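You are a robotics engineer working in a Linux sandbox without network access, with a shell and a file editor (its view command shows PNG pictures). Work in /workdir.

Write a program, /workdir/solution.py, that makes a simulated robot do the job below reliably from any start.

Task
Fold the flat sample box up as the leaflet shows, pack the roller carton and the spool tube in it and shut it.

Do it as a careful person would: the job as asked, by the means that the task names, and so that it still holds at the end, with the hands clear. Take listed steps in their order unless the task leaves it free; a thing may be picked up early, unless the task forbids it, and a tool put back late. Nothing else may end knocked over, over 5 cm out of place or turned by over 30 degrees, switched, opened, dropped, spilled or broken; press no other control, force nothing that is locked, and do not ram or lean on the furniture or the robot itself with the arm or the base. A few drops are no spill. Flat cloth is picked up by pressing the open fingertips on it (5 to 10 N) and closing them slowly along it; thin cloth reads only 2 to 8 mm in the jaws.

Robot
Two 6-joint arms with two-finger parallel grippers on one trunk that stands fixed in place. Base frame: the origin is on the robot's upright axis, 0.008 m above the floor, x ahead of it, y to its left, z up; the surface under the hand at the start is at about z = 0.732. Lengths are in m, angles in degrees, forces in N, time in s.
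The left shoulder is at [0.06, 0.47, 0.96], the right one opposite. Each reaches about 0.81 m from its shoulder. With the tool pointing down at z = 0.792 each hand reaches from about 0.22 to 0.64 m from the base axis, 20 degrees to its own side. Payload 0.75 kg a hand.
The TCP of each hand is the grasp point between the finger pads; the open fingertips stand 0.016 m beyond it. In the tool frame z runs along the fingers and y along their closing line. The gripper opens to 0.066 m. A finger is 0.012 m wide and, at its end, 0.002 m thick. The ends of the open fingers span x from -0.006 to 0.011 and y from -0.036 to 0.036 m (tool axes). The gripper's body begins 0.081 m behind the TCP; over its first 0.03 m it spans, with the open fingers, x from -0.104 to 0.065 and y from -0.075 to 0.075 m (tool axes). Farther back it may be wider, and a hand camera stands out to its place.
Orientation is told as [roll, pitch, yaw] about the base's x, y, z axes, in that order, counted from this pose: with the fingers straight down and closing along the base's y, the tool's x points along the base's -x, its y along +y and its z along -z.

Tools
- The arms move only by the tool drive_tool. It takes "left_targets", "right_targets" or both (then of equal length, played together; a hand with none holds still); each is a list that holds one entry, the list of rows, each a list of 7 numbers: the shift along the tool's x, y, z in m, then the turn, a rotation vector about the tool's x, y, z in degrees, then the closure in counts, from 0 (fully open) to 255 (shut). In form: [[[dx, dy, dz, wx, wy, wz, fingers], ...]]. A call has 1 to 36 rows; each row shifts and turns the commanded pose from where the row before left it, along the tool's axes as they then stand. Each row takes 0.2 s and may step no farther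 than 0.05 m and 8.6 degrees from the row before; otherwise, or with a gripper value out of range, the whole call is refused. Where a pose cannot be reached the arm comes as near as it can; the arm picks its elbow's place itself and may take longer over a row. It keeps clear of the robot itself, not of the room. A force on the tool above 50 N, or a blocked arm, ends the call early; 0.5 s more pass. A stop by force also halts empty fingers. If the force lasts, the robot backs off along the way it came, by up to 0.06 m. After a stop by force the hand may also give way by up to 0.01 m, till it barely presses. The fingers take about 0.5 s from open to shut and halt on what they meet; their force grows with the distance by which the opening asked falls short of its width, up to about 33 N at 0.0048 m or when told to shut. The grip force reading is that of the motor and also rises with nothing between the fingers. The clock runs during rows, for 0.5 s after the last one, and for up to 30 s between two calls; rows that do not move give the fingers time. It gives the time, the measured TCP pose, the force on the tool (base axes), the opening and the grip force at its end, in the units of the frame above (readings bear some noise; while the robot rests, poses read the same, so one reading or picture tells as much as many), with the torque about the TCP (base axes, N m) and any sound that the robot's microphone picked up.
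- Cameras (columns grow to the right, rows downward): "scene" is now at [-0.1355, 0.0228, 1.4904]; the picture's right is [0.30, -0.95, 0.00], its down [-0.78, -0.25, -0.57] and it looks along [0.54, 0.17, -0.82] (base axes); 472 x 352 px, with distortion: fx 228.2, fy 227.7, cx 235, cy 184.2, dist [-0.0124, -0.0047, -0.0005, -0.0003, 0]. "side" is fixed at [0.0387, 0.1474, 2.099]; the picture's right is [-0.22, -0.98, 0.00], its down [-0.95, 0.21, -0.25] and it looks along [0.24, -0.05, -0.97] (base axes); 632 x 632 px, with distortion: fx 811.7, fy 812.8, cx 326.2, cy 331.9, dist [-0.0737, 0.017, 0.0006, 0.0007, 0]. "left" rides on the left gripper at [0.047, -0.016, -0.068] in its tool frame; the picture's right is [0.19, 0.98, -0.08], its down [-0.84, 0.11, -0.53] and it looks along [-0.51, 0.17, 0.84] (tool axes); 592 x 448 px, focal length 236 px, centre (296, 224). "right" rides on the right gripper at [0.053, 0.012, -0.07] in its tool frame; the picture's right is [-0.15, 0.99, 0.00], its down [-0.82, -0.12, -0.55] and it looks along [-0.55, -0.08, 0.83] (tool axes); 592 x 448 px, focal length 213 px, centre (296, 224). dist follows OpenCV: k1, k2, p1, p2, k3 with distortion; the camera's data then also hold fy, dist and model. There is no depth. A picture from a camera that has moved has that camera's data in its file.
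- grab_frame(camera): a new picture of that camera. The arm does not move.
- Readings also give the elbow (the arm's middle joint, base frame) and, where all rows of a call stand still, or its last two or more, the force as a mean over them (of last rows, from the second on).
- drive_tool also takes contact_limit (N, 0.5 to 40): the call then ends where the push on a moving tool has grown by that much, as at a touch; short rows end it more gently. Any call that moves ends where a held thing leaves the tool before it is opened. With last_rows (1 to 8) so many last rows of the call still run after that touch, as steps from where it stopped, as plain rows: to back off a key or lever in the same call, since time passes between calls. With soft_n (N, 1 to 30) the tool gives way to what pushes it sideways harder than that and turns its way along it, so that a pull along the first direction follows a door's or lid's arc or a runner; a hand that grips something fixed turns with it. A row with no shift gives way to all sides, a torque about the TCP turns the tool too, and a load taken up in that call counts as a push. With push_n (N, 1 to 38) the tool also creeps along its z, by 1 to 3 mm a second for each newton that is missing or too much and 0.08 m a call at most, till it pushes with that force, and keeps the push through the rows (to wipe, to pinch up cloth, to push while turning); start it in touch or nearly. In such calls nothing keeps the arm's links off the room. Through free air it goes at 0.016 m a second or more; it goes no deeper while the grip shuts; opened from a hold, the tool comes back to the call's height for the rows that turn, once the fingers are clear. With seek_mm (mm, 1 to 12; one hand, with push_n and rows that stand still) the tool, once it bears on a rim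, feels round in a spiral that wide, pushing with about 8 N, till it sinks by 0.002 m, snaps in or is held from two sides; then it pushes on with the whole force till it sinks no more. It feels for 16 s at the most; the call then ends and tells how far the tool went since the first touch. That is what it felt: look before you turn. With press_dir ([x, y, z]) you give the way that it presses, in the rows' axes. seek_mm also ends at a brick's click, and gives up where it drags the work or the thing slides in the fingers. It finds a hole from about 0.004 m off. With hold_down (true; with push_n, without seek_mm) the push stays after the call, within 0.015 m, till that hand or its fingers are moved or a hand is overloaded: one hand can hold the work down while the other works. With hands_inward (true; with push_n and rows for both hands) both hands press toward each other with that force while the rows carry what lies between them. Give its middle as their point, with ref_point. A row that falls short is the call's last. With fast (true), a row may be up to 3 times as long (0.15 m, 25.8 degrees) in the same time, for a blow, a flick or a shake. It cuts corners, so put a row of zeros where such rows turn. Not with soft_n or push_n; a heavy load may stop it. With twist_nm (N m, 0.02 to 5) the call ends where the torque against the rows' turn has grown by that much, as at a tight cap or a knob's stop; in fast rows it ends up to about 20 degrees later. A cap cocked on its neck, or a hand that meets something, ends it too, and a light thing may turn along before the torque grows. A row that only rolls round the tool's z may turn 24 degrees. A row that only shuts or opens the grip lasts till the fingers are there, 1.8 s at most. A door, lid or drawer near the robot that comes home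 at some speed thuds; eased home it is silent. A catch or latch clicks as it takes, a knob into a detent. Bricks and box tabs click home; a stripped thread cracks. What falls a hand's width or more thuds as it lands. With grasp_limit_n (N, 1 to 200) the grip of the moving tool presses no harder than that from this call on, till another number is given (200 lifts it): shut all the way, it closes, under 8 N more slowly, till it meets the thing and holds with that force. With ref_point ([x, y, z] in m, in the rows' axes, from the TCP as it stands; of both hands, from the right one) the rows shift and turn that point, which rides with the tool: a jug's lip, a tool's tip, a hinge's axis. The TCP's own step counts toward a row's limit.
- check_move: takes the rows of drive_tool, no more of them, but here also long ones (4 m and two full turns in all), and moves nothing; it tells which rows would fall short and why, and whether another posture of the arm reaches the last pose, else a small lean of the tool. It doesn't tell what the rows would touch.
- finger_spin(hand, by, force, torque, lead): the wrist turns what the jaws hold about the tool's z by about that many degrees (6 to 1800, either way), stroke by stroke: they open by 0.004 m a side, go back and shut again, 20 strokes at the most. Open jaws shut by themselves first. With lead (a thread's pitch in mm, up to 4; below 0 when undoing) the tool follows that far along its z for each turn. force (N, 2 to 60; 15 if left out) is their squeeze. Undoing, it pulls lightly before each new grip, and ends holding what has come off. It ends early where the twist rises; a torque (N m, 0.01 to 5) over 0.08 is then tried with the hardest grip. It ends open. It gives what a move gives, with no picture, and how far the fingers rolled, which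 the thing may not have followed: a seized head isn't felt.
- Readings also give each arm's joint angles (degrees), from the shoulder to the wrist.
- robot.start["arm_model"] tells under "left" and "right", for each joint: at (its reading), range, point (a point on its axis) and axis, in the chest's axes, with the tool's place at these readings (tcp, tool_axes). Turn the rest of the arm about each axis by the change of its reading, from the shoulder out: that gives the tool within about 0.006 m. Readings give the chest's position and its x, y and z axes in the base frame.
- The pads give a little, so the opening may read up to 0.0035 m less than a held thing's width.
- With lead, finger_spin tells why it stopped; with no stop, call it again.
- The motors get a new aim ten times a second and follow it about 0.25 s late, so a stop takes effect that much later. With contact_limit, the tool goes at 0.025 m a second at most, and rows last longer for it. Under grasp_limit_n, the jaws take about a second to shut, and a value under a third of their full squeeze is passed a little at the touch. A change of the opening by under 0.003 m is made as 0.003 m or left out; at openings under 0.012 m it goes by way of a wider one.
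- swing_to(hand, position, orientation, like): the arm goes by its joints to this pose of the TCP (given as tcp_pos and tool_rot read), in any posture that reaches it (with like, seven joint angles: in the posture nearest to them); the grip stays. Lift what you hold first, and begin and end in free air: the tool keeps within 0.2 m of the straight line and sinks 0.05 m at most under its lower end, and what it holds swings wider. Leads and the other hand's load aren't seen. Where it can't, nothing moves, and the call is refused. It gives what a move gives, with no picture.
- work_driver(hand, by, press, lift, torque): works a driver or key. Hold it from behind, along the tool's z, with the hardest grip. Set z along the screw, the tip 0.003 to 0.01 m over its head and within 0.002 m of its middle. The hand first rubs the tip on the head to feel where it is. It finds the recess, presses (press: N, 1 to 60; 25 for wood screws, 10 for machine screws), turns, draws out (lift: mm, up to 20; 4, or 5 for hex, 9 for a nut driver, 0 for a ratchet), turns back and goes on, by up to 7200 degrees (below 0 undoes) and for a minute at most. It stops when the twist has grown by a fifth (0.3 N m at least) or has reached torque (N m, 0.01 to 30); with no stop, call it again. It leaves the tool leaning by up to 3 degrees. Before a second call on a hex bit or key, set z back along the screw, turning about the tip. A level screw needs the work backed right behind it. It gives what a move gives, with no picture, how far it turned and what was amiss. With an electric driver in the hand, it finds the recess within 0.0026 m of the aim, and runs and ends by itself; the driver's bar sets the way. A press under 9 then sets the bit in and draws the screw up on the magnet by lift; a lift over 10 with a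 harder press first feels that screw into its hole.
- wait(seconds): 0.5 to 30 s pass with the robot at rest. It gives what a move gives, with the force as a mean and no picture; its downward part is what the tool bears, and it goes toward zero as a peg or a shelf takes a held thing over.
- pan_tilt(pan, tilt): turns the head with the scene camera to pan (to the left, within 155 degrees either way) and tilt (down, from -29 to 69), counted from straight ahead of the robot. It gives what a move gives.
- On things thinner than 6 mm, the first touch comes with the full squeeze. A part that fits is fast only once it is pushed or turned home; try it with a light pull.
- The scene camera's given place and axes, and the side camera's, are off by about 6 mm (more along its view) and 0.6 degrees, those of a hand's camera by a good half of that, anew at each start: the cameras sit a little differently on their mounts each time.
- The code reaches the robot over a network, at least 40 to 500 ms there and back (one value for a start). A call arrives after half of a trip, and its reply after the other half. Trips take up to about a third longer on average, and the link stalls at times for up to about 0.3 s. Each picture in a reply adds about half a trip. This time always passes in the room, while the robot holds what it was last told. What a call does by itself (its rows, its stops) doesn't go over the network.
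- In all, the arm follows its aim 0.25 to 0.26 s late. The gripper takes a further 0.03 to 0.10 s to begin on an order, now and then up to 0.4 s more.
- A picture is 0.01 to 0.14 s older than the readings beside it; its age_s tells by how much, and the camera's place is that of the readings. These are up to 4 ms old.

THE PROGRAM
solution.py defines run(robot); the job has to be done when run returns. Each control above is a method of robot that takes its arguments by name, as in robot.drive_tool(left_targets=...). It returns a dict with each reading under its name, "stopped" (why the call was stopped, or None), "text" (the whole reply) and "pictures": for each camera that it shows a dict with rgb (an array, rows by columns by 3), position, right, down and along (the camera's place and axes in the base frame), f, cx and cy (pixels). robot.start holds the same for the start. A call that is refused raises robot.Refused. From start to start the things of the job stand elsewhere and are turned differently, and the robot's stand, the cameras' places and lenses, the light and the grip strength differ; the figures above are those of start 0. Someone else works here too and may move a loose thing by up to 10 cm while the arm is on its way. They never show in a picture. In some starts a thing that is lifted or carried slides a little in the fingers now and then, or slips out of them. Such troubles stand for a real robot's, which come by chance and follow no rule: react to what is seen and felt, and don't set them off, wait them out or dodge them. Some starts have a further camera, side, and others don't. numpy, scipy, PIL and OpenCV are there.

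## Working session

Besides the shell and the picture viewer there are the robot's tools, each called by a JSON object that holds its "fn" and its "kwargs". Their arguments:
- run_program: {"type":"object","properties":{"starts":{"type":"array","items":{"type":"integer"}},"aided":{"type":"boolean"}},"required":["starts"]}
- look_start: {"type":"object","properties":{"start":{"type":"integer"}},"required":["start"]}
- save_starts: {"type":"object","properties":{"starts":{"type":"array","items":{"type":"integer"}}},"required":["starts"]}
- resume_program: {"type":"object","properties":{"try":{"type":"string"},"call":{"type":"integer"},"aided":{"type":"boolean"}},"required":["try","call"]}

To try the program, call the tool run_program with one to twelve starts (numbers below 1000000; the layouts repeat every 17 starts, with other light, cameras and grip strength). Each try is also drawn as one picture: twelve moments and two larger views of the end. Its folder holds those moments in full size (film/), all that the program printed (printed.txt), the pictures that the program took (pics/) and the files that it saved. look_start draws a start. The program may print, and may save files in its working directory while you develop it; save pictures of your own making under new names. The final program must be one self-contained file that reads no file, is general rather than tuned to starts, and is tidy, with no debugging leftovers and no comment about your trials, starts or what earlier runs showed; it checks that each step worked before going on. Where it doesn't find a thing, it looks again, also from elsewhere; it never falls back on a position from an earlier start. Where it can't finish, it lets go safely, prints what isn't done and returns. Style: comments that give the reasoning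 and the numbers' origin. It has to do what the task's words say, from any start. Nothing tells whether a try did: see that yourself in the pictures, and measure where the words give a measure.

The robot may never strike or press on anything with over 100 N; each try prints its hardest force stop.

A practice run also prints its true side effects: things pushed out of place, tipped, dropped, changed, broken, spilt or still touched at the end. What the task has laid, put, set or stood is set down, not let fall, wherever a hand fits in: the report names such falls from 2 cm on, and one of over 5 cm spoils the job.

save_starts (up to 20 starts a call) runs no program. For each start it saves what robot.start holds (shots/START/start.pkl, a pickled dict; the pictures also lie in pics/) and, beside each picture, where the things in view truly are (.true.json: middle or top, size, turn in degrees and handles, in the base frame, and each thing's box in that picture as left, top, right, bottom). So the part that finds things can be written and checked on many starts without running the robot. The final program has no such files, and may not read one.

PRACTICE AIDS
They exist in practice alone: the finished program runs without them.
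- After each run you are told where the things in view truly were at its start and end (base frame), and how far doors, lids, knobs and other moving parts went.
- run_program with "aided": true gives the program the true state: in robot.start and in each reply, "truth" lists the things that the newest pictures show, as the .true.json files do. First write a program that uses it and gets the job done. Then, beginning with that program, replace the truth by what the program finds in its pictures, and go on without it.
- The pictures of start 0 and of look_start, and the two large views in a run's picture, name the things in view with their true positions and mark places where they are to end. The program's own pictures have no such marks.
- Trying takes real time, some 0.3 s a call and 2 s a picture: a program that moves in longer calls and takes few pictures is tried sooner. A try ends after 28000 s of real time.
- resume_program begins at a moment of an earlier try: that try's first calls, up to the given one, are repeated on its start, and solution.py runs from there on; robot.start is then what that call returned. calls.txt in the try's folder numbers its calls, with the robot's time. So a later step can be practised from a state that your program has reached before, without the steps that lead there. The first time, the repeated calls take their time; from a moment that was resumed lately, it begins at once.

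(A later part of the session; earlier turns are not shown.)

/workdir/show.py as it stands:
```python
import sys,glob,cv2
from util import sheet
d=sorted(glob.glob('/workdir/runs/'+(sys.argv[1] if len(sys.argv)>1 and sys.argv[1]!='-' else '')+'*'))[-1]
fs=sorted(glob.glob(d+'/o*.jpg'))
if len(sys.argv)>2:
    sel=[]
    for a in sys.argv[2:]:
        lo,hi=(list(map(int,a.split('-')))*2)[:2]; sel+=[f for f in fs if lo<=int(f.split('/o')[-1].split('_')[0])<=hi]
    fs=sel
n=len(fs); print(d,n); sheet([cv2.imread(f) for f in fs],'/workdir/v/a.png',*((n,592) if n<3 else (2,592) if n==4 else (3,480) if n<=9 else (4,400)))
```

```bash
cd /workdir; sed -n 14,135p src/e_look.py; echo ....; sed -n 205,362p src/e_look.py
```

```text
def item_corners(name, roll=0):
    """From the middle of where the item rests, rolled by so many degrees about its length."""
    corners = (brick(*[(-500, 500)] * 3) * ITEMS[name]) @ rx(roll * DEG).T
    return corners - corners[:, 2].min() * EZ


def rim(corners, count, width):
    """Pairs of points to the inside and the outside of a rectangle's edges."""
    share = (np.arange(count)[:, None] + 0.5) / count
    edges = [(a + share * (b - a), unit(corners.mean(0) - (a + b) / 2))
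             for a, b in zip(corners, np.roll(corners, -1, 0))]
    return [np.vstack([p + side * width * inward for p, inward in edges]) for side in (1, -1)]


def clearance(zone, points):
    """How far the nearest of each set of points stays outside the hull of the zone's points."""
    edges = ConvexHull(zone[:, :2]).equations
    return (points[..., :2] @ edges[:, :2].T + edges[:, 2]).max(-1).min(-1)


def climb(score, x, steps, halvings):
    """Compass search for the highest score, along the axes or along the rows of a matrix."""
    x, best = np.array(x, float), score(x)
    steps = np.diag(steps) if np.ndim(steps) == 1 else steps
    for k in range(halvings):
        for _ in range(12):
            before = best
            for step in steps / 2 ** k:
                for trial in (x + step, x - step):
                    if (value := score(trial)) > best:
                        x, best = trial, value
                        break
            if best == before:
                break
    return x, best


class View:
    """The rays of a picture that the robot does not hide, on a grid of every so many pixels."""

    def __init__(self, pic, est):
        self.pic, self.step, self.card = pic, 4 if pic.camera in HANDS else 2, est.card_mask(pic)
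        grid = np.stack(np.meshgrid(*(np.arange(0, n, self.step) for n in pic.size)), -1)
        rays = pic.rays(grid.reshape(-1, 2))
        self.free = np.isinf(solid_hits(est.robot_solids(pic.camera), pic.eye, rays)).reshape(grid.shape[:2])
        self.uv, self.rays = grid[self.free], rays[self.free.ravel()]

    def of(self, image):
        return image[self.uv[:, 1], self.uv[:, 0]]

    def at(self, image, points):
        """The image's values where these points are seen, nan where the robot hides them."""
        u, v = np.moveaxis(np.clip(self.pic.project(points) + 0.5, 0, self.pic.size - 1).astype(int), -1, 0)
        return np.where(self.free[v // self.step, u // self.step], image[v, u], np.nan)

    def on_level(self, height):
        return self.pic.eye + self.rays * ((height - self.pic.eye[2]) / np.minimum(self.rays[:, 2:], -1e-6))

    def find_outline(self, image, outline, height, turns):
        """The place within the arms' reach at which an outline is highest in this image against
        its surroundings, and that contrast (1 at most). outline(width) gives the point pairs."""
        def contrast(xy, turn, pairs):
            inner, outer = (self.at(image, placed(p, (0, 0, turn), height) + np.c_[xy, 0 * xy[:, 0]][:, None])
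                            for p in pairs)
            return np.nan_to_num(np.clip(inner - outer, -1, 1), nan=0.3).mean(1)
        grid, wide = np.mgrid[0.18:0.85:0.016, -0.5:0.6:0.016].reshape(2, -1).T, outline(0.014)
        coarse = [contrast(grid, turn * DEG, wide) for turn in turns]
        found = []
        for k in np.argsort([-c.max() for c in coarse])[:4]:
            place = [*grid[coarse[k].argmax()], turns[k] * DEG]
            fine = [np.vstack(p) for p in zip(*map(outline, (0.003, 0.006, 0.012)))]
            found.append(climb(lambda p: contrast(np.array([p[:2]]), p[2], fine)[0], place, [0.008, 0.008, 4 * DEG], 4))
        return max(found, key=lambda f: f[1])


def card_outline(est, pic, width):
    """Point pairs across the box's outline as it is now folded, from the middle of its bottom."""
    frames = est.frames()
    which, on_card = est.visible_edges(pic, frames, [], np.arange(0, len(EDGE_PANEL), 7))
    p, _, across = est.outline(pic, frames, which[~on_card])
    axes, middle = frames["bottom"]
    return [(p + side * width * across - middle) @ axes for side in (-1, 1)]


def bench_outline(view, blank, beside_blank, height):
    """The edges of what is in view of the bench's top, found by the colour beside the blank."""
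    pic = view.pic
    uv = pic.project(beside_blank[solid_hits([(DECK, 0.01)], pic.eye, beside_blank - pic.eye) > 1])
    warmth, light = (np.median(sample(image, uv)) for image in (pic.warmth, pic.light))
    like = (abs(cv2.blur(pic.warmth, (3, 3)) - warmth) < 0.05) & (abs(pic.light - light) < 0.4)
    cells = np.mgrid[0.1:1:0.01, -0.7:0.7:0.01, height:height:1j][..., 0].transpose(1, 2, 0)
    top = cv2.morphologyEx(np.uint8(view.at(like, cells) == 1), cv2.MORPH_OPEN, np.ones((4, 4)))
    top[clearance(blank, cells[:, :, None]) < 0] = 1
    # The items and the arms cut the top into patches with gaps of less than 0.1 m.
    patches = cv2.connectedComponents(cv2.dilate(top, np.ones((9, 9))))[1] * top
    points = cells[patches == np.bincount(patches[top > 0]).argmax(), :2]
    # Where it runs into the deck's shadow, it is taken to go on under the deck.
    return ConvexHull(np.r_[points, points[abs(points[:, 0] - 0.25) < 0.025] - [0.08, 0]]).equations


class Surveyor(Planner):
    """Keeps track of where the box, the two items, the leaflet and the bench are."""

    def __init__(self, robot):
        super().__init__(robot)
        self.items, self.roll = {}, dict.fromkeys(ITEMS, 0)
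        self.bench_edges, self.locked = None, ()

    def off_bench(self, points):
        return (points[..., :2] @ self.bench_edges[:, :2].T + self.bench_edges[:, 2]).max(-1)

    def view(self, camera):
        return View(self.picture(camera), self.est)

    def corners(self, name):
        return placed(item_corners(name, self.roll[name]), *self.items[name])

    def put_item(self, name, place):
        middle, axes = self.est.box_pose()
        height = self.bench() + CARD * (panel_at(*((place[:2] - middle[:2]) @ axes[:2, :2])) == 0)
....
        is rough, so it counts only if it finds the box beyond that distance from where it was."""
        place, contrast = view.find_outline(view.pic.warmth / 0.15, functools.partial(card_outline, self.est, view.pic),
                                            self.est.box_pose()[0][2], turns)
        found = contrast > 0.42 and np.linalg.norm(wrap(place - self.place()) * [1, 1, 0.12]) > beyond
        if found:
            self.est.reset(self.est.at["place"], place, [0.012, 0.012, 3 * DEG])
        return found

    def area_votes(self, view):
        """Rays that pass near the box, and for each, +1 if it meets card and -1 if not."""
        vote = 2 * view.of(view.card) - 1
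        vote[(self.off_bench(view.on_level(self.bench())) > 0) & (vote > 0)] = 0.1       # the floor is brown too
        vote[np.isfinite(solid_hits([(s, 0.004) for s in self.obstacles.values()], view.pic.eye, view.rays))] = 0
        near = np.linalg.norm(np.cross(unit(view.rays), self.est.box_pose()[0] - view.pic.eye), axis=1) < 0.38
        keep = np.flatnonzero(near & (vote != 0))[::3]
        return view.pic.eye, view.rays[keep], vote[keep]

    def edge_votes(self, view, frames):
        """By panel, how many of its edge samples lie on an edge in the picture, and how many do not."""
        est, pic = self.est, view.pic
        est.place_camera(pic)
        which, on_card = est.visible_edges(pic, frames, [], np.flatnonzero(EDGE_PANEL))
        p, _, across = est.outline(pic, frames, which)
        uv = pic.project(p)
        found = est.edge_strength(pic, view.card, uv, unit(pic.project(p + 1e-4 * across) - uv + 1e-9),
                                  np.array([-0.4, 0, 0.4]) * view.step, on_card).max(1) > 0.35
        # Card before card, or in the deck's shadow, often shows no edge, and shadows show false
        # ones. A crease has samples from both of its panels.
        weight = np.where(on_card | (p[:, 0] < SHADOW), 0.35, 1) / (1 + (EDGE_CREASE[which] >= 0))
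        weight *= np.isfinite(view.at(view.card, p))
        return np.array([np.bincount(EDGE_PANEL[which], weight * (found == kind), len(NAMES)) for kind in (1, 0)])

    def area_score(self, areas):
        frames = self.est.frames()
        return sum(vote[np.isfinite(card_hits(frames, eye, rays).min(0))].sum() for eye, rays, vote in areas)

    def match_silhouettes(self, areas, creases):
        """Finds the box's place and these creases' angles roughly, however wrong they were."""
        est = self.est
        i = np.array([*est.at["place"], *(est.at[c] for c in creases)])
        before, steps = est.x[i], np.array([0.016, 0.016] + [6 * DEG] * (1 + len(creases)))

        def score(x):
            est.x[i] = x
            return self.area_score(areas) - 2 * np.log1p(((x - before) / steps) ** 2).sum()
        x, _ = climb(score, before, steps, 2)
        for k in range(3, len(x)):
            x = max([x] + [np.r_[x[:k], a * DEG, x[k + 1:]] for a in range(0, 111, 10)], key=score)
        est.reset(i, climb(score, x, steps / 2, 2)[0], np.maximum(np.sqrt(est.P[i, i]), steps / 3))

    def make_out(self, views, least=0.6):
        """Fits the box. An edge fit finds only what is near, so where edges disagree it is begun
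        again from other places and angles; such a fit is kept only if it is clearly better."""
        est, areas = self.est, [self.area_votes(view) for view in views]
        est.loosen_box()
        for crease in self.locked:
            est.expect(crease, 89.5, 1.5)
        x0, P0, creases, fits = est.x.copy(), est.P.copy(), est.at["creases"], []
        unsure = [c for c in CREASES if est.doubt(c) > 5]

        def fit(handicap=0):
            agree = self.try_fit(views, 0)
            found, missed = np.stack([self.edge_votes(view, est.frames()) for view in views], 1)
            surprise = np.log1p((est.x - x0)[creases] ** 2 / (P0[creases, creases] + (3 * DEG) ** 2)).sum()
            wrong = [NAMES[k] for k in np.flatnonzero((missed > 4 + 0.25 * found).any(0))]
            fits.append((self.area_score(areas) + (0.5 * found - missed).sum() - 6 * surprise - handicap,
                         est.x, est.P, agree, [c for c in CREASES if any(hangs_on(panel, c) for panel in wrong)]))
            est.x, est.P = x0.copy(), P0.copy()
            return max(fits, key=lambda f: f[0])[1:]
        x, P, agree, wrong = fit()
        for widen in (lambda: self.match_silhouettes(areas, unsure), lambda: est.loosen_box(20)):
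            if agree < 0.75:
                widen()
                x, P, agree, wrong = fit(10)
        for crease, turn in itertools.product(CREASES, (-15, 15, -40, 40)):
            base = x if agree > 0.6 else x0
            if crease in wrong and crease not in self.locked and -20 < base[est.at[crease]] / DEG + turn < 115:
                est.x[est.at["place"]], est.x[creases] = base[est.at["place"]], base[creases]
                for c in wrong:
                    if hangs_on(c, crease):
                        est.expect(c, base[est.at[c]] / DEG + turn if c == crease else x0[est.at[c]] / DEG, 8)
                x, P, agree, wrong = fit(10)
        est.x, est.P = (x, P) if agree > least else (x0, P0)
        return agree > least

    def try_fit(self, views, least=0.6):
        """Fits the edges in the pictures and gives the share of them that agree. If that is too
        small, it takes the fit back and gives 0."""
        est = self.est
        before = (est.x.copy(), est.P.copy())
        shares, counts = np.array([est.fit(view.pic) for view in views]).T
        agree = shares @ counts / max(counts.sum(), 1)
        if agree < least:
            est.x, est.P = before
        return agree * (agree >= least)

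    def look(self, *cameras, doubt=2.5):
        """A last correction from close by, of about so many mm. Such a picture may show too little
        of the box to fit it, so the head camera has the say on whether the box is still there."""
        before = self.est.box_pose()[0]
        views = [self.view(camera) for camera in cameras]
        self.est.loosen_box(doubt)
        seen = self.try_fit(views)
        if not seen:
            scene = self.view("scene")
            seen = self.try_fit([scene], 0.7) or self.make_out([scene, *views]) or self.make_out([scene], 0.5)
        if not seen or np.linalg.norm(self.est.box_pose()[0] - before) > (10 + 3 * doubt) * MM:
            raise Stuck("the box is not where it was")

    def viewpoint(self, hand, target, distance, lean, heading, spin):
        """The pose that has the target in the half of the hand's picture that the fingers leave free."""
        away = math.atan2(*(target - SHOULDER[hand])[1::-1]) + heading * DEG
        axes = rz(away) @ ry(-lean * DEG) @ rz(spin * DEG - away) @ DOWN
        sight = axes[:, 2]
        axes = axes @ ry(12 * DEG)
        return Pose(target - distance * sight - axes @ self.est.mount[hand][0], axes, OPEN)

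    def go_and_view(self, hand, target, distance=0.29, lean=15, spin=None):
        """Takes the hand's camera to where it sees the target about as asked."""
        def pose(_, farther, *way):
            return self.viewpoint(hand, target, distance + farther, *way)

        def dislike(_, farther, its_lean, heading, its_spin):
            turn = abs(math.sin(its_spin * DEG)) if spin is None else abs(wrap((its_spin - spin) * DEG))
            return 2 * farther + abs(its_lean - lean) / 150 + abs(heading) / 400 + 0.2 * turn + 0.08 * np.linalg.norm(
                rotvec(self.aim(hand).axes.T @ rz(its_spin * DEG) @ DOWN))
        self.travel(hand, pose(*self.choose(
            "look from above",
            itertools.product([hand], (0, 0.06), (0, 15, 30, 45, 55), (0, -40, 40), range(0, 360, 30)),
            lambda *way: [(pose(*way), self.est.frames())], (), [self.aim(other(hand))], dislike)))
        return self.view(hand)

    def inspect(self, hand, y=-20, leans=(15, 0, 35)):
        """Finds the box and its crease angles anew, from above this place on its middle line."""
        est = self.est
        for lean in leans:
            middle, axes = est.box_pose()
            height = max(0.02, (card_points(est.frames())[:, 2].max() - middle[2]) / 3)
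            views = [self.go_and_view(hand, middle + axes @ [0, y * MM, height], lean=lean), self.view("scene")]
            if self.make_out(views):
                return
            if not any(self.aim(h).push.any() for h in HANDS):
                self.find_box(views[1], self.place()[2] / DEG + np.arange(-42, 43, 6), 0.03)
        raise Stuck("the box cannot be made out")

    def calibrate(self, hand, ways):
        """Looks at the flat blank from several sides, which tells the arm's errors."""
        self.take_turn(hand)
        fingers_seen = False
        for way in ways:
            middle, axes = self.est.box_pose()
            view = self.go_and_view(hand, middle + axes[:, 1] * (0.04 if hand == "left" else -0.07), *way)
            fingers_seen = fingers_seen or self.est.fit_fingers(view.pic)
            if not self.try_fit([self.view("scene")]):
                self.inspect(hand)
            else:
                self.try_fit([view])
```

```bash
cd /workdir; cat > t48.py <<'EOF'
import sys,glob,re
for d in sys.argv[1:]:
    try: L=[l.rstrip() for l in open(d+'/out.txt') if not l.startswith('   fit')]
    except Exception: continue
    for i,l in enumerate(L):
        if 'plan raise the lid' in l:
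            ts=[x for x in L[i-8:i] if 'plan take a side' in x]
            f=lambda s: re.sub(r' dr t\d+| b\[.*?\]| w\d+\.\d| be.=\d+','',s)
            print(d[5:],ts[-1].split()[9] if ts else '',l.split()[6],'|',f(L[i+2])[3:],'|',re.sub(r'^.*F\[.*?\]','',f(L[i+3])))
EOF
python3 t48.py runs/07[578]_start*
```

```text
075_start72 -45 55 |  R e[0.8 -5.3 -1.1] F[-2.8 -6.3 0.8]  lid=32 |   back=90
075_start73 -45 55 |  R e[-1.9 0.1 -2.6] F[-2.0 -1.1 1.4] |   lid=33
075_start75 -45 55 |  R e[-0.1 -0.1 0.6] F[-1.7 -1.0 1.8] |   lid=33
075_start76 -45 55 |  R e[1.3 -2.3 -3.6] F[-2.4 -6.2 -0.1]  lid=33 |   back=90
075_start77 -45 55 |  R e[2.8 1.0 -1.8] F[-2.5 -5.1 1.6]  back=90 lid=35 | 
075_start78 -45 55 |  R e[1.4 -1.1 -2.0] F[-2.7 -4.2 0.5]  lid=33 |   back=90
075_start79 -45 55 |  R e[0.5 0.1 -2.4] F[-3.3 -6.4 0.3]  lid=33 |   back=90
075_start80 -45 55 |  R e[2.8 -1.3 -0.6] F[-2.4 -4.7 0.2]  lid=33 |   back=90
075_start81 -45 55 |  R e[2.6 -1.1 -0.6] F[-2.9 -3.8 1.3]  lid=34 |   back=90
075_start82 -45 55 |  R e[2.8 -4.4 -2.1] F[-2.6 -5.2 0.6]  lid=32 |   back=90
075_start83 -45 55 |  R e[-0.7 -4.1 -1.2] F[-3.2 -4.2 1.6]  lid=32 |   back=90
077_start73 -45 55 |  R e[1.7 3.0 1.2] F[-1.5 -0.9 1.2] |   lid=35
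077_start84 -45 55 |  R e[3.7 -3.2 -0.3] F[-2.2 -4.3 1.8]  lid=32 |   back=90
077_start85 -45 55 |  R e[0.5 -3.4 -1.0] F[-3.7 -4.3 0.8]  lid=33 |   back=90
077_start86 -45 55 |  R e[1.8 -1.0 -0.5] F[-2.7 -5.0 1.5]  lid=34 |   back=90
077_start87 -45 55 |  R e[1.9 -1.7 -1.8] F[-2.8 -5.2 1.1]  lid=33 |   back=90
077_start88 -45 55 |  R e[4.5 -3.3 -1.5] F[-2.9 -5.5 1.5]  back=90 lid=33 | 
077_start89 -45 55 |  R e[2.7 -1.8 0.1] F[-3.0 -4.4 0.8]  lid=33 |   back=90
077_start90 -45 55 |  R e[-3.0 -2.5 -1.8] F[-1.7 -1.3 1.7] |   lid=32
077_start91 -45 55 |  R e[1.1 -1.8 -2.1] F[-2.9 -5.6 1.3]  lid=33 |   back=90
077_start92 -45 55 |  R e[0.4 -2.3 -2.3] F[-2.6 -5.0 1.6]  lid=33 |   back=90
077_start93 -45 55 |  R e[1.0 -1.3 -3.6] F[-2.5 -5.5 1.0]  lid=34 |   back=90
077_start94 -45 55 |  R e[2.9 -0.9 -0.9] F[-3.1 -4.5 1.0]  lid=34 |   back=90
078_start111 -45 55 |  R e[-1.4 -0.7 -2.9] F[-2.1 -5.8 1.1]  lid=34 |   back=90
078_start124 -45 55 |  R e[-1.1 -2.7 0.8] F[-2.8 -5.7 0.9]  lid=32 |  box [367 108 734] 0 t0 back=70 lid=18
078_start128 -45 55 |  R e[2.5 -2.4 -0.4] F[-3.2 -6.7 1.3]  lid=34 | 
078_start141 -45 55 |  R e[1.9 -3.5 -2.0] F[-2.6 -5.3 1.7] box [351 40 734] -18 t0 back=90 lid=31 |  box [362 90 734] -3 t0 back=76 lid=18
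078_start158 -45 55 |  R e[2.4 -2.3 -1.3] F[-3.2 -5.6 1.1]  lid=33 |   back=90
078_start175 -45 55 |  R e[1.4 -3.7 -5.3] F[-1.9 -6.2 1.5]  lid=33 |   back=90
```

```bash
cd /workdir; ls -la runs/078_start124/ | grep -v "jpg$"; ls runs/*/log.pkl | wc -l; du -sh /workdir; nproc; awk '/^CHECKPOINT 12/{p=1} p' runs/078_start124/out.txt | grep -v "^   fit" | cut -c1-170 | tail -32
```

```text
total 10780
drwxr-xr-x   2 agent agent   12288 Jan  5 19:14 .
drwxr-xr-x 191 agent agent    4096 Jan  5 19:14 ..
-rw-r--r--   1 agent agent   12146 Jan  1  1970 calls.txt
-rw-r--r--   1 agent agent 1183063 Jan  1  1970 film.png
-rw-r--r--   1 agent agent  107491 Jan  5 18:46 out.txt
-rw-r--r--   1 agent agent       4 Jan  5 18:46 printed.txt
-rw-r--r--   1 agent agent  141249 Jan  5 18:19 solution.py
52
2.0G	/workdir
2
488 sw t1304 L b[-203.8 379.0 242.6] e[-97.9 410.7 -4.4] F[3.7 0.7 0.5] w66.0   
489 dr t1307 R b[96.5 -59.8 160.0] e[-2.2 1.6 0.2] F[2.6 4.1 -1.7] w65.6  back=48 lid=25 
490 sw t1308 R b[93.9 -65.2 157.6] e[-4.9 -3.7 -2.2] F[-0.8 -0.1 -2.7] w65.6   
491 sw t1310 R b[-44.1 -367.1 242.1] e[-142.9 -305.6 62.3] F[2.4 2.9 -0.3] w65.6   
492 dr t1315 L b[-8.9 32.8 244.2] e[-0.7 -0.1 1.0] F[-4.0 2.0 -1.8] w66.0   
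495 dr t1335 L b[1.3 32.8 245.2] e[0.2 1.2 1.4] F[-4.1 3.4 -1.7] w66.0   
498 dr t1356 L b[-31.9 67.8 226.9] e[-1.2 0.6 -0.7] F[3.4 -2.7 -0.0] w66.0   
MISHAP 500 the box cannot be made out @ inspect
501 dr t1378 L b[-40.4 95.7 289.8] e[-0.6 0.7 -1.3] F[1.3 0.7 -2.7] w66.0   
502 sw t1379 L b[-42.2 96.3 300.9] e[-2.4 1.3 9.8] F[-2.8 2.1 -1.7] w66.0   
503 sw t1381 L b[-152.6 410.3 242.6] e[-112.9 315.3 -68.6] F[2.9 -0.8 0.2] w66.0   
504 dr t1385 L b[0.3 31.7 244.0] e[-0.8 0.1 0.2] F[-4.1 3.4 -1.6] w66.0   
507 dr t1402 L b[0.3 31.7 244.0] e[-0.8 0.1 0.2] F[-4.4 3.5 -1.9] w66.0   
510 dr t1420 L b[-30.7 67.1 226.8] e[0.0 -0.0 -0.8] F[3.4 -2.5 0.1] w66.0   
MISHAP 512 the box cannot be made out @ inspect
513 dr t1438 L b[-41.1 95.2 290.1] e[-1.4 0.2 -1.0] F[-0.5 -0.8 -2.3] w66.0   
514 sw t1439 L b[-42.2 97.0 302.3] e[-2.4 2.0 11.2] F[-2.8 2.0 -1.7] w66.0   
515 sw t1441 L b[-152.9 410.2 243.3] e[-113.2 315.2 -67.9] F[2.7 -0.4 0.1] w66.0   
516 dr t1445 L b[-0.7 29.9 244.1] e[-1.8 -1.7 0.3] F[-4.4 3.2 -1.8] w66.0   
519 dr t1464 L b[-0.7 29.9 244.1] e[-1.8 -1.7 0.3] F[-4.5 3.6 -1.5] w66.0   
522 dr t1482 L b[-30.9 66.4 227.3] e[-0.2 -0.8 -0.3] F[3.0 -2.6 0.3] w66.0   
MISHAP 524 the box cannot be made out @ inspect
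525 dr t1502 L b[-39.2 95.5 289.4] e[0.6 0.5 -1.7] F[0.1 -0.4 -1.7] w66.0   
526 sw t1503 L b[-41.2 96.6 298.9] e[-1.5 1.6 7.7] F[-1.9 1.5 -1.6] w66.0   
527 sw t1505 L b[-152.3 410.0 243.3] e[-112.6 315.1 -67.9] F[2.5 -0.5 0.5] w66.0   
528 dr t1509 L b[-1.3 29.9 244.6] e[-2.4 -1.7 0.8] F[-4.2 3.3 -1.5] w66.0   
531 dr t1526 L b[-1.2 29.9 244.6] e[-2.3 -1.7 0.8] F[-4.4 3.4 -1.8] w66.0   
534 dr t1543 L b[-31.0 67.1 226.9] e[-0.3 -0.1 -0.7] F[3.1 -2.2 0.1] w66.0   
MISHAP 536 the box cannot be made out @ inspect
EXC ^^^^^^^^^
SystemError: mishap
```

```bash
cd /workdir; awk '/^MISHAP 485/{p=1} /^MISHAP 500/{p=0} p' runs/078_start124/out.txt | awk '/^[0-9]/{n=0} {n++; if(n<=7) print}' | cut -c1-150 | tail -30; python3 show.py 078_start124 493-500
```

```text
MISHAP 485 the box is not where it was @ shut>tuck_wings>look
486 dr t1300 L b[-107.0 -33.7 225.3] e[-1.1 -2.1 -1.7] F[0.8 -0.6 -1.1] w66.0 box [358 116 734] 1 t0 back=57 flap=52 lid=32 
487 sw t1301 L b[-109.1 -30.3 235.8] e[-3.2 1.3 8.8] F[-1.1 2.9 -2.2] w66.0   
488 sw t1304 L b[-203.8 379.0 242.6] e[-97.9 410.7 -4.4] F[3.7 0.7 0.5] w66.0   
489 dr t1307 R b[96.5 -59.8 160.0] e[-2.2 1.6 0.2] F[2.6 4.1 -1.7] w65.6  back=48 lid=25 
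490 sw t1308 R b[93.9 -65.2 157.6] e[-4.9 -3.7 -2.2] F[-0.8 -0.1 -2.7] w65.6   
491 sw t1310 R b[-44.1 -367.1 242.1] e[-142.9 -305.6 62.3] F[2.4 2.9 -0.3] w65.6   
492 dr t1315 L b[-8.9 32.8 244.2] e[-0.7 -0.1 1.0] F[-4.0 2.0 -1.8] w66.0   
   fit left 0.09 [-6.3 -80.1 0.6] -18.0 back=88(48) lid=39(25) wing-=87(73)
   fit scene 0.30 [-5.7 -80.7 0.5] -17.8 back=92(48) lid=32(25) wing-=88(73)
   fit left 0.52 [-0.3 -73.2 0.6] 0.2 back=56(48) flap=59(52) lid=45(25) wing+=64(73) wing-=81(73)
   fit scene 0.42 [0.1 -73.8 0.6] -0.0 back=55(48) be+=81(87) flap=59(52) lid=46(25) wing+=64(73) wing-=82(73)
   fit left 0.08 [-8.2 -84.9 0.6] -18.9 back=89(48) lid=40(25)
   fit scene 0.31 [-7.8 -85.3 0.5] -18.8 back=90(48) lid=38(25)
495 dr t1335 L b[1.3 32.8 245.2] e[0.2 1.2 1.4] F[-4.1 3.4 -1.7] w66.0   
   fit left 0.10 [25.5 -79.7 0.4] -7.4 back=90(48) lid=38(25)
   fit scene 0.39 [25.4 -77.6 0.5] -7.4 back=90(48) be-=91(86) lid=37(25)
   fit left 0.52 [0.6 -73.5 0.5] 1.3 back=83(48) flap=19(52) lid=16(25) wing+=80(73)
   fit scene 0.35 [1.5 -75.9 0.5] 1.4 back=83(48) be+=75(87) flap=19(52) lid=16(25) wing+=81(73) wing-=66(73)
   fit left 0.11 [24.7 -79.4 0.5] -7.4 back=89(48) lid=39(25)
   fit scene 0.39 [24.6 -77.1 0.6] -7.3 back=90(48) lid=37(25)
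498 dr t1356 L b[-31.9 67.8 226.9] e[-1.2 0.6 -0.7] F[3.4 -2.7 -0.0] w66.0   
   fit left 0.04 [30.4 -73.2 0.5] -4.6 back=87(48) lid=38(25)
   fit scene 0.43 [30.8 -73.7 0.5] -4.2 back=81(48) lid=46(25)
   fit left 0.29 [3.4 -67.9 0.6] 4.6 back=81(48) be+=98(87) be-=99(86) flap=57(52) lid=8(25) wing+=81(73)
   fit scene 0.38 [3.3 -68.0 0.6] 4.1 back=83(48) be+=99(87) be-=99(86) flap=56(52) lid=7(25) wing+=83(73) wing-=65(73)
   fit left 0.08 [25.7 -73.1 0.5] -4.5 back=87(48) lid=38(25) wing-=67(73)
   fit scene 0.43 [24.8 -73.3 0.5] -4.6 back=82(48) lid=45(25) wing-=67(73)
/workdir/runs/078_start124 6
```

View /workdir/v/a.png

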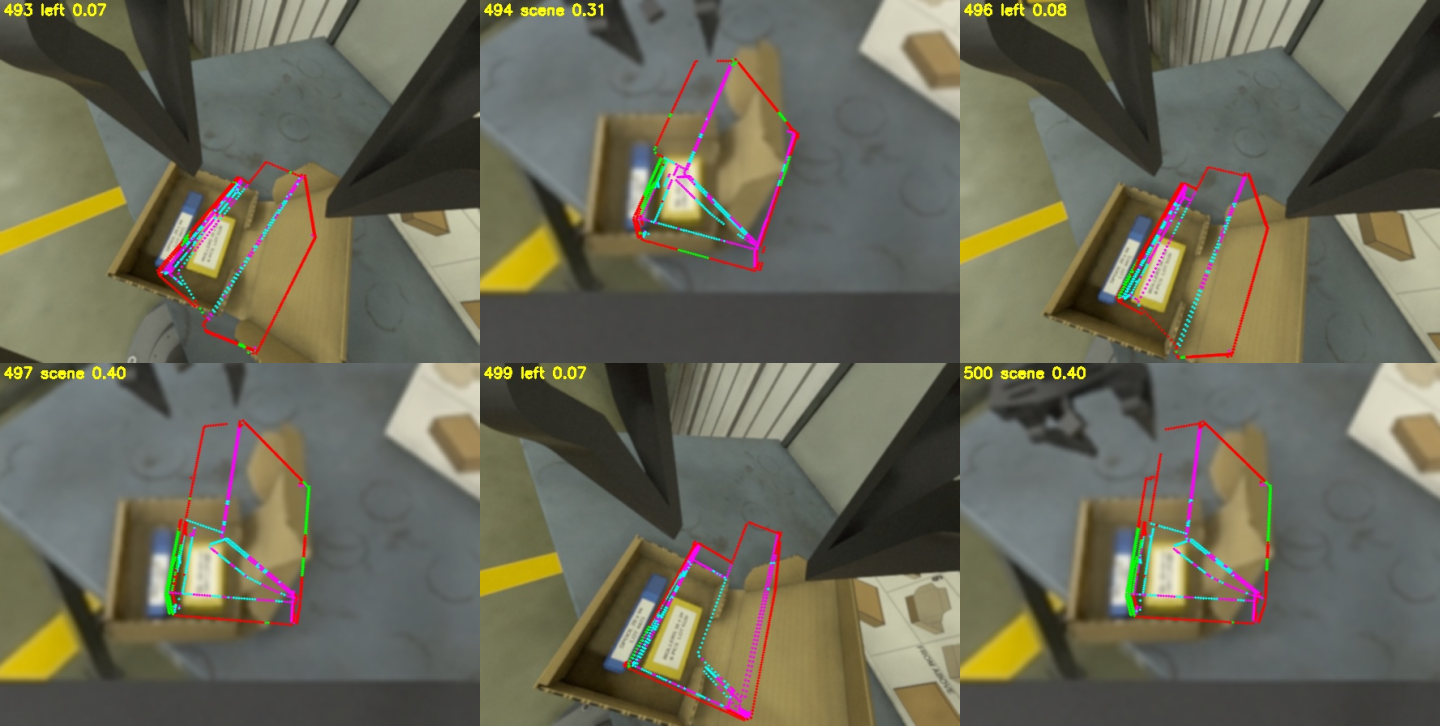

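```bash
cd /workdir; cat src/b_vision.py
```

```text
# ---------------------------------------------------------------- pictures

class Picture:
    """One camera picture with its lens. The pose is the given one until it is corrected."""

    def __init__(self, camera, data):
        self.camera = camera
        self.rgb = cv2.GaussianBlur(data["rgb"].astype(np.float32), (0, 0), 0.8)
        self.size = np.array(self.rgb.shape[1::-1])
        self.focal = np.array([data["f"], data.get("fy", data["f"])])
        self.centre = np.array([data["cx"], data["cy"]]) - 0.5
        self.dist = np.array(data.get("dist", np.zeros(5)), float)
        u, _, v = np.linalg.svd(np.array([data["right"], data["down"], data["along"]]).T)
        self.given = (np.array(data["position"], float), u @ v)
        self.eye, self.axes = self.given
        red, blue = self.rgb[..., 0], self.rgb[..., 2]
        self.warmth = (red - blue) / (red + blue + 12)     # hardly changed by shade
        self.brown = (red - 0.8 * blue) / 25               # linear, so that blur does not shift an edge
        self.light = np.log(self.rgb.sum(-1) + 20)

    def project(self, points):
        d = (points - self.eye) @ self.axes
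        xy = d[..., :2] / np.maximum(d[..., 2:], 1e-3)
        if self.dist.any():
            k1, k2, p1, p2, k3 = self.dist
            x, y = xy[..., 0], xy[..., 1]
            r2 = np.minimum(x * x + y * y, 3.0)
            k = 1 + r2 * (k1 + r2 * (k2 + r2 * k3))
            xy = np.stack([x * k + 2 * p1 * x * y + p2 * (r2 + 2 * x * x),
                           y * k + p1 * (r2 + 2 * y * y) + 2 * p2 * x * y], -1)
        return xy * self.focal + self.centre

    def shows(self, points, margin=2):
        uv = self.project(points)
        ahead = (points - self.eye) @ self.axes[:, 2] > 0.015
        return ahead & (uv > margin).all(-1) & (uv < self.size - 1 - margin).all(-1)

    def rays(self, uv):
        lens = np.array([[self.focal[0], 0, self.centre[0]], [0, self.focal[1], self.centre[1]], [0, 0, 1]])
        xy = cv2.undistortPoints(uv[:, None].astype(float), lens, self.dist)[:, 0]
        return np.c_[xy, np.ones(len(xy))] @ self.axes.T


def sample(image, uv):
    return map_coordinates(image, [uv[..., 1], uv[..., 0]], order=1, mode="nearest")


def card_hits(frames, eye, rays):
    """For each panel and ray, the multiple of the ray at which it meets the panel (or inf)."""
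    hits = np.full((len(NAMES), len(rays)), np.inf)
    for number, name in enumerate(NAMES):
        R, t = frames[name]
        o, d = (eye - t) @ R, rays @ R
        k = -o[2] / np.where(abs(d[:, 2]) < 1e-9, 1e-9, d[:, 2])
        meets = (k > 0) & (panel_at(o[0] + k * d[:, 0], o[1] + k * d[:, 1]) == number)
        hits[number, meets] = k[meets]
    return hits


def solid_hits(solids, eye, rays):
    """The multiple of each ray at which it first enters one of the (planes, margin) solids."""
    first = np.full(len(rays), np.inf)
    for planes, margin in solids:
        gap = planes[:, :3] @ eye + planes[:, 3] - margin
        if gap.max() < 0:
            continue                   # the eye is inside this one
        rate = rays @ planes[:, :3].T
        k = -gap / np.where(abs(rate) < 1e-12, 1e-12, rate)
        enter = np.where(rate < 0, k, 0).max(1)
        leave = np.where(rate >= 0, k, np.inf).min(1)
        first = np.where(enter < leave, np.minimum(first, enter), first)
    return first


DECK = solid(brick((-300, 170), (-600, 600), (790, 833)))     # seen in the head camera


# ---------------------------------------------------------------- the estimate

class Estimate:
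    """One Kalman filter over all that the pictures can tell: the arms' errors, the cameras'
    mounts, the box's pose and its crease angles. The blank itself is the calibration target."""

    # What the fitted arm model leaves unexplained at any one pose.
    REST = np.array([1.0 * MM] * 3 + [0.25 * DEG] * 3)

    def __init__(self, start):
        # Spreads follow the robot's description: some degrees in the wrist, some mm in the rest.
        arm = np.r_[np.array([1, 1, 1, 2.5, 2.5, 2.5, 0.5, 0.7, 1.2, 1.2, 0.7]) * DEG,
                    [6 * MM] * 3, [0.5 * DEG] * 2]
        blocks = {"box": [0.02, 0.02, 0.012, 1e-4, 1e-4, 5 * DEG], "creases": [1e-4] * len(CREASES)}
        for hand in HANDS:
            blocks[hand + " arm"] = arm
            blocks[hand + " rest"] = self.REST
            blocks[hand] = [3 * MM, 3 * MM, 7 * MM] + [0.4 * DEG] * 3
        blocks["scene"] = [6 * MM, 6 * MM, 12 * MM] + [0.7 * DEG] * 3
        ends = np.cumsum([len(b) for b in blocks.values()])
        self.at = {k: np.arange(e - len(b), e) for (k, b), e in zip(blocks.items(), ends)}
        self.at.update({c: self.at["creases"][i] for i, c in enumerate(CREASES)}, place=self.at["box"][[0, 1, 5]])
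        self.x = np.zeros(ends[-1])
        self.x[self.at["box"][:3]] = 0.4, 0, 0.74      # somewhere ahead, at about the bench's told height
        self.P = np.diag(np.concatenate(list(blocks.values())) ** 2)
        self.card_warmth = {}
        self.joints, self.opening, self.mount = {}, {}, {}
        self.take_readings(start)
        for hand in HANDS:
            tip, R = forward(hand, self.joints[hand])[:2]
            eye, axes = Picture(hand, start["pictures"][hand]).given
            self.mount[hand] = ((eye - tip) @ R, R.T @ axes)

    def take_readings(self, reply):
        for hand in HANDS:
            R = Rotation.from_euler("xyz", reply[hand + "_tool_rot"], degrees=True).as_matrix() @ DOWN
            self.move_arm(hand, inverse(hand, reply[hand + "_tcp_pos"] + TIP * R[:, 2], R))
            self.opening[hand] = reply[hand + "_gripper_width"]

    def move_arm(self, hand, q):
        """The unexplained rest belongs to a posture, so it fades as the joints turn."""
        keep = math.exp(-np.linalg.norm(wrap(q - self.joints.get(hand, q))) / (60 * DEG))
        i = self.at[hand + " rest"]
        self.x[i] *= keep
        self.P[i] *= keep
        self.P[:, i] *= keep
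        self.P[i, i] += (1 - keep ** 2) * self.REST ** 2
        self.joints[hand] = q

    def hand_pose(self, hand, q=None, slopes=False):
        """Where the fingertips truly are at these joint readings."""
        q = self.joints[hand] if q is None else q
        a, rest = self.x[self.at[hand + " arm"]], self.x[self.at[hand + " rest"]]
        load = weight_torques(hand, q)
        true = q + a[:6] + np.r_[0, a[6:11]] * load
        tip, R = forward(hand, true)[:2]
        lean, arm = rot([a[14], a[15], 0]), tip - SHOULDER[hand]
        pose = (SHOULDER[hand] + lean @ arm + a[11:14] + rest[:3], rot(rest[3:]) @ lean @ R)
        if not slopes:
            return pose
        J, A = jacobian(hand, true), np.zeros((6, len(self.x)))
        A[:, self.at[hand + " arm"]] = np.c_[J, (J * load)[:, 1:], np.eye(6)[:, :3],
                                             np.r_[np.cross(EX, arm), EX], np.r_[np.cross(EY, arm), EY]]
        A[:, self.at[hand + " rest"]] = np.eye(6)
        return (*pose, A)

    def joints_for(self, hand, tip, R, rounds=3):
        """The joint readings at which the fingertips truly have this pose."""
        aim, axes = np.array(tip, float), R
        for _ in range(rounds):
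            p, Q = self.hand_pose(hand, inverse(hand, aim, axes))
            aim, axes = aim + np.clip(tip - p, -0.03, 0.03), R @ Q.T @ axes
        return inverse(hand, aim, axes)

    def place_camera(self, pic):
        """Corrects the picture's pose; returns that pose's slopes by the state."""
        A = np.zeros((6, len(self.x)))
        eye, axes = pic.given
        if pic.camera in HANDS:
            tip, R, A = self.hand_pose(pic.camera, slopes=True)
            offset, turn = self.mount[pic.camera]
            eye, axes = tip + R @ offset, R @ turn
            A[:3] += np.cross(A[3:].T, eye - tip).T
        i = self.at[pic.camera]
        pic.eye, pic.axes = eye + axes @ self.x[i[:3]], axes @ rot(self.x[i[3:]])
        A[:3, i[:3]] = A[3:, i[3:]] = axes
        return A

    def box_pose(self):
        b = self.x[self.at["box"]]
        return b[:3], rot([b[3], b[4], 0]) @ rz(b[5])

    def angles(self):
        return dict(zip(CREASES, self.x[self.at["creases"]]))

    def angle(self, crease):
        return self.x[self.at[crease]] / DEG

    def doubt(self, crease):
        return math.sqrt(self.P[self.at[crease], self.at[crease]]) / DEG

    def frames(self):
        return folded(self.angles(), *self.box_pose())

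    def reset(self, i, value, spread):
        self.x[i] = value
        self.P[i] = 0
        self.P[:, i] = 0
        self.P[i, i] = np.square(spread)

    def expect(self, crease, degrees, spread):
        self.reset(self.at[crease], degrees * DEG, spread * DEG)

    def loosen_box(self, doubt=2.5):
        """Any touch may have shifted the box, by about so many mm, and bent creases creep."""
        i, creases = self.at["place"], self.at["creases"]
        self.P[i, i] += np.square([doubt * MM, doubt * MM, 0.8 * math.sqrt(doubt) * DEG])
        floor = np.where(self.x[creases] > 4 * DEG, 2.5 * DEG, 0.8 * DEG) ** 2
        self.P[creases, creases] = np.maximum(self.P[creases, creases], floor)

    def robot_solids(self, camera):
        solids = [(DECK, 0.01)]
        for hand in HANDS:
            tip, R = self.hand_pose(hand)
            # Of its own hand, a camera sees only the fingers.
            count, margin = (4, 1.5 * MM) if hand == camera else (None, 6 * MM)
            solids += [(solid(tip + part @ R.T), margin) for part in hand_parts(self.opening[hand])[:count]]
            points = forward(hand, self.joints[hand])[3]
            cube = brick(*[(-40, 40)] * 3)
            solids += [(solid(np.vstack([points[k] + cube, points[k + 1] + cube])), 0) for k in (1, 2)]
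        return solids

    def outline(self, pic, frames, which):
        """The chosen edge samples as this camera sees them: place, way along and way out.
        Where the cut face is turned to the camera, the outline is the card's far rim."""
        R = np.array([frames[n][0] for n in NAMES])[EDGE_PANEL[which]]
        t = np.array([frames[n][1] for n in NAMES])[EDGE_PANEL[which]]
        p = t + np.einsum("nij,nj->ni", R, EDGE_POINT[which])
        out, face = np.einsum("nij,nj->ni", R, EDGE_NORMAL[which]), R[:, :, 2]
        view = pic.eye - p
        rim = -np.sign((view * face).sum(1) * (view * out).sum(1))
        p = p + rim[:, None] * face * CARD / 2
        along = np.cross(face, out)
        across = unit(np.cross(along, pic.eye - p) + 1e-12)
        across *= np.where((across * out).sum(1) < 0, -1, 1)[:, None]
        return p, along, across

    def visible_edges(self, pic, frames, solids, which):
        """Those of the edge samples that are in plain view, and whether card lies behind them."""
        bend = np.array([frames[c][0][:, 2] @ frames[PANELS[c][0]][0][:, 2] for c in CREASES] + [0])
        which = which[bend[EDGE_CREASE[which]] < math.cos(35 * DEG)]
        p, _, across = self.outline(pic, frames, which)
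        rays = p - pic.eye
        far = np.linalg.norm(rays, axis=1)
        beside = across * (3 * far / pic.focal[0])[:, None]
        seen = pic.shows(p, 4)
        for shift in (-beside, beside):
            hits = card_hits(frames, pic.eye, rays + shift)
            hits[EDGE_PANEL[which], np.arange(len(which))] = np.inf
            seen &= hits.min(0) > 1 - (5 * MM + 6 * far / pic.focal[0]) / far
            seen &= solid_hits(solids, pic.eye, rays + shift) > 1
        on_card = np.isfinite(hits.min(0))
        return which[seen], on_card[seen]

    def card_mask(self, pic):
        """1 on card, 0 elsewhere. The bench is 0.19 to 0.38 less warm than the card under any
        light, the black hands and the white leaflet lie between, the yellow carton far above."""
        card = self.card_warmth.get(pic.camera)
        low, high = (0.085, 0.5) if card is None else (card - 0.12, card + 0.22)
        return np.clip(np.minimum(pic.warmth - low, high - pic.warmth) / 0.06 + 0.5, 0, 1)

    def edge_strength(self, pic, mask, uv, normal, steps, on_card):
        """How much like the expected edge the picture is, at these steps along each normal."""
        at = uv[:, None] + steps[None, :, None] * normal[:, None]

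        def across(image, pixels):
            return sample(image, at - pixels * normal[:, None]), sample(image, at + pixels * normal[:, None])
        inside, outside = across(mask, 2.0)
        warm = np.subtract(*across(pic.brown, 1.0))
        shade = np.subtract(*across(pic.light, 1.0))
        # Before the white leaflet, card is no browner, but it is much darker.
        dark = np.subtract(*across(pic.rgb[..., 2], 1.0)) / -30 * (np.subtract(*across(pic.light, 2.5)) < -0.2)
        free = inside * (1 - 0.8 * outside) * np.maximum(warm, dark).clip(0)
        return np.where(on_card[:, None], inside * outside * abs(shade) / 0.1, free)

    def fit(self, pic):
        """Draws the model's edges onto those of the picture. The measurements are trusted more
        from round to round, and each is sought only as far off as the estimate is unsure."""
        x0, information = self.x.copy(), np.linalg.inv(self.P)
        P, mask = self.P, self.card_mask(pic)
        for turn, slack in enumerate((40, 20, 10, 5, 2, 0, 0)):
            A = self.place_camera(pic)
            frames = self.frames()
            if turn in (0, 2, 4):
                which, on_card = self.visible_edges(pic, frames, self.robot_solids(pic.camera),
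                                                    np.arange(len(EDGE_PANEL)))
                if len(which) < 10:
                    self.x = x0
                    return 0.0, 0
            p, along, across = self.outline(pic, frames, which)
            uv = pic.project(p)
            slope = np.stack([(pic.project(p + 1e-5 * e) - uv) / 1e-5 for e in np.eye(3)], -1)
            normal = unit(np.einsum("nij,nj->ni", slope, along)[:, ::-1] * [1, -1] + 1e-9)
            normal *= np.sign(np.einsum("ni,nij,nj->n", normal, slope, across))[:, None]
            g = np.einsum("ni,nij->nj", normal, slope)
            J = -np.c_[g, np.cross(p - pic.eye, g)] @ A
            J[:, self.at["box"]] = np.c_[g, np.cross(p - frames["bottom"][1], g)]
            for k, crease in enumerate(CREASES):
                (R, t), (_, at, out, _) = frames[crease], PANELS[crease]
                J[:, self.at[crease]] = (np.cross(p - t - R @ at, g) @ R @ np.cross(out, EZ)
                                         * HANGS[EDGE_PANEL[which], k])
            own = np.hypot(0.5, 0.4 * MM * np.linalg.norm(g, axis=1)) * np.where(on_card, 1.6, 1)
            unsure = np.minimum(np.sqrt(((J @ P) * J).sum(1) + 4 * own ** 2), 25)
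            steps = np.arange(-1, 1.001, 1 / 50) * max(2.5 * unsure.max(), 8)
            strength = self.edge_strength(pic, mask, uv, normal, steps, on_card)
            peak = (strength >= np.roll(strength, 1, 1)) & (strength > np.roll(strength, -1, 1))
            score = np.minimum(strength, 1) * peak * np.exp(-0.5 * (steps / (1.5 * unsure[:, None])) ** 2)
            best = score[:, 1:-1].argmax(1) + 1
            a, b, c = (strength[np.arange(len(best)), best + k] for k in (-1, 0, 1))
            miss = steps[best] + (steps[1] - steps[0]) * np.clip(
                0.5 * (a - c) / np.minimum(a - 2 * b + c, -1e-6), -1, 1)
            found = (b > 0.35) & (abs(miss) < 3 * unsure)
            trust = found * np.minimum(b, 1) / ((2.5 * own) ** 2 + slack ** 2)
            change = np.zeros(len(x0))
            for shrink in (1, 0.6, 0.35):
                scale = np.maximum(shrink * unsure, 1.5 * own)
                w = trust / (1 + ((miss - J @ change) / scale) ** 2) ** 2
                P = np.linalg.inv(information + (J.T * w) @ J)
                change = P @ (J.T @ (w * miss) + information @ (x0 - self.x))
            self.x = self.x + change
        agree = found & (abs(miss - J @ change) < 3 * own)
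        self.P = (P + P.T) / 2
        self.place_camera(pic)
        free = agree & ~on_card
        if free.sum() > 40 and pic.camera not in self.card_warmth:
            self.card_warmth[pic.camera] = float(np.median(sample(pic.warmth, (uv - 4 * normal)[free])))
        return free.sum() / max((~on_card).sum(), 1), (~on_card).sum()

    def fit_fingers(self, pic):
        """The open fingers' outline in their own camera tells how that sits on its bracket."""
        i = self.at[pic.camera]
        offset, turn = self.mount[pic.camera]
        share = np.linspace(0.12, 0.88, 8)[:, None]
        ends = [finger_end(side, self.opening[pic.camera]) for side in (1, -1)]
        rims = [(e[a] + share * (e[b] - e[a]), e[b] - e[a], e.mean(0))
                for e in ends for a, b in ((0, 2), (0, 4), (3, 7))]
        p, along, middle = (np.vstack([np.broadcast_to(r[k], (8, 3)) for r in rims]) for k in range(3))

        def seen(m, points):
            pic.eye, pic.axes = offset + turn @ m[:3], turn @ rot(m[3:])
            return pic.project(points)
        uv = seen(self.x[i], p)
        normal = unit((seen(self.x[i], p + 0.01 * along) - uv)[:, ::-1] * [1, -1])
        normal *= np.sign(((uv - seen(self.x[i], middle)) * normal).sum(1))[:, None]
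        red = np.log(pic.rgb[..., 0] + 10)

        def step_up(at, n):
            return sample(red, at + 1.5 * n) - sample(red, at - 1.5 * n)
        # The bracket may be 10 mm off, which is many pixels this near: search before fitting.
        tries = np.random.default_rng(0).multivariate_normal(self.x[i], 1.5 * self.P[np.ix_(i, i)], 3000)
        m = max(tries, key=lambda m: np.clip(step_up(seen(m, p), 2 * normal), 0, 0.5).sum())
        for reach in (6, 3, 2):
            uv, steps = seen(m, p), np.arange(-reach, reach, 0.1)
            rise = step_up(uv[:, None] + steps[:, None] * normal[:, None], normal[:, None])
            rise *= sample(pic.rgb[..., 0], uv[:, None] + steps[:, None] * normal[:, None]) + 10
            miss = steps[rise.argmax(1)]
            w = (rise.max(1) > 25) / (1 + (2 * miss / reach) ** 2) ** 2 / 1.5 ** 2
            J = np.zeros((len(p), len(self.x)))
            J[:, i] = np.array([((seen(m + 1e-5 * e, p) - uv) * normal).sum(1) / 1e-5 for e in np.eye(6)]).T
            P = np.linalg.inv(np.linalg.inv(self.P) + (J.T * w) @ J)
            x = self.x + P @ J.T @ (w * (miss + J[:, i] @ (m - self.x[i])))
            m = x[i]
        good = ((rise.max(1) > 25) & (abs(miss) < 1.2)).reshape(2, -1).mean(1).min() > 0.6
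        if good:
            self.x, self.P = x, (P + P.T) / 2
        self.place_camera(pic)
        return good

    def attach(self, pic):
        """A hand's picture carries that arm's newest reading in its camera's place."""
        if pic.camera in HANDS:
            offset, turn = self.mount[pic.camera]
            R = pic.given[1] @ turn.T
            self.move_arm(pic.camera, inverse(pic.camera, pic.given[0] - R @ offset, R))
        self.place_camera(pic)
```

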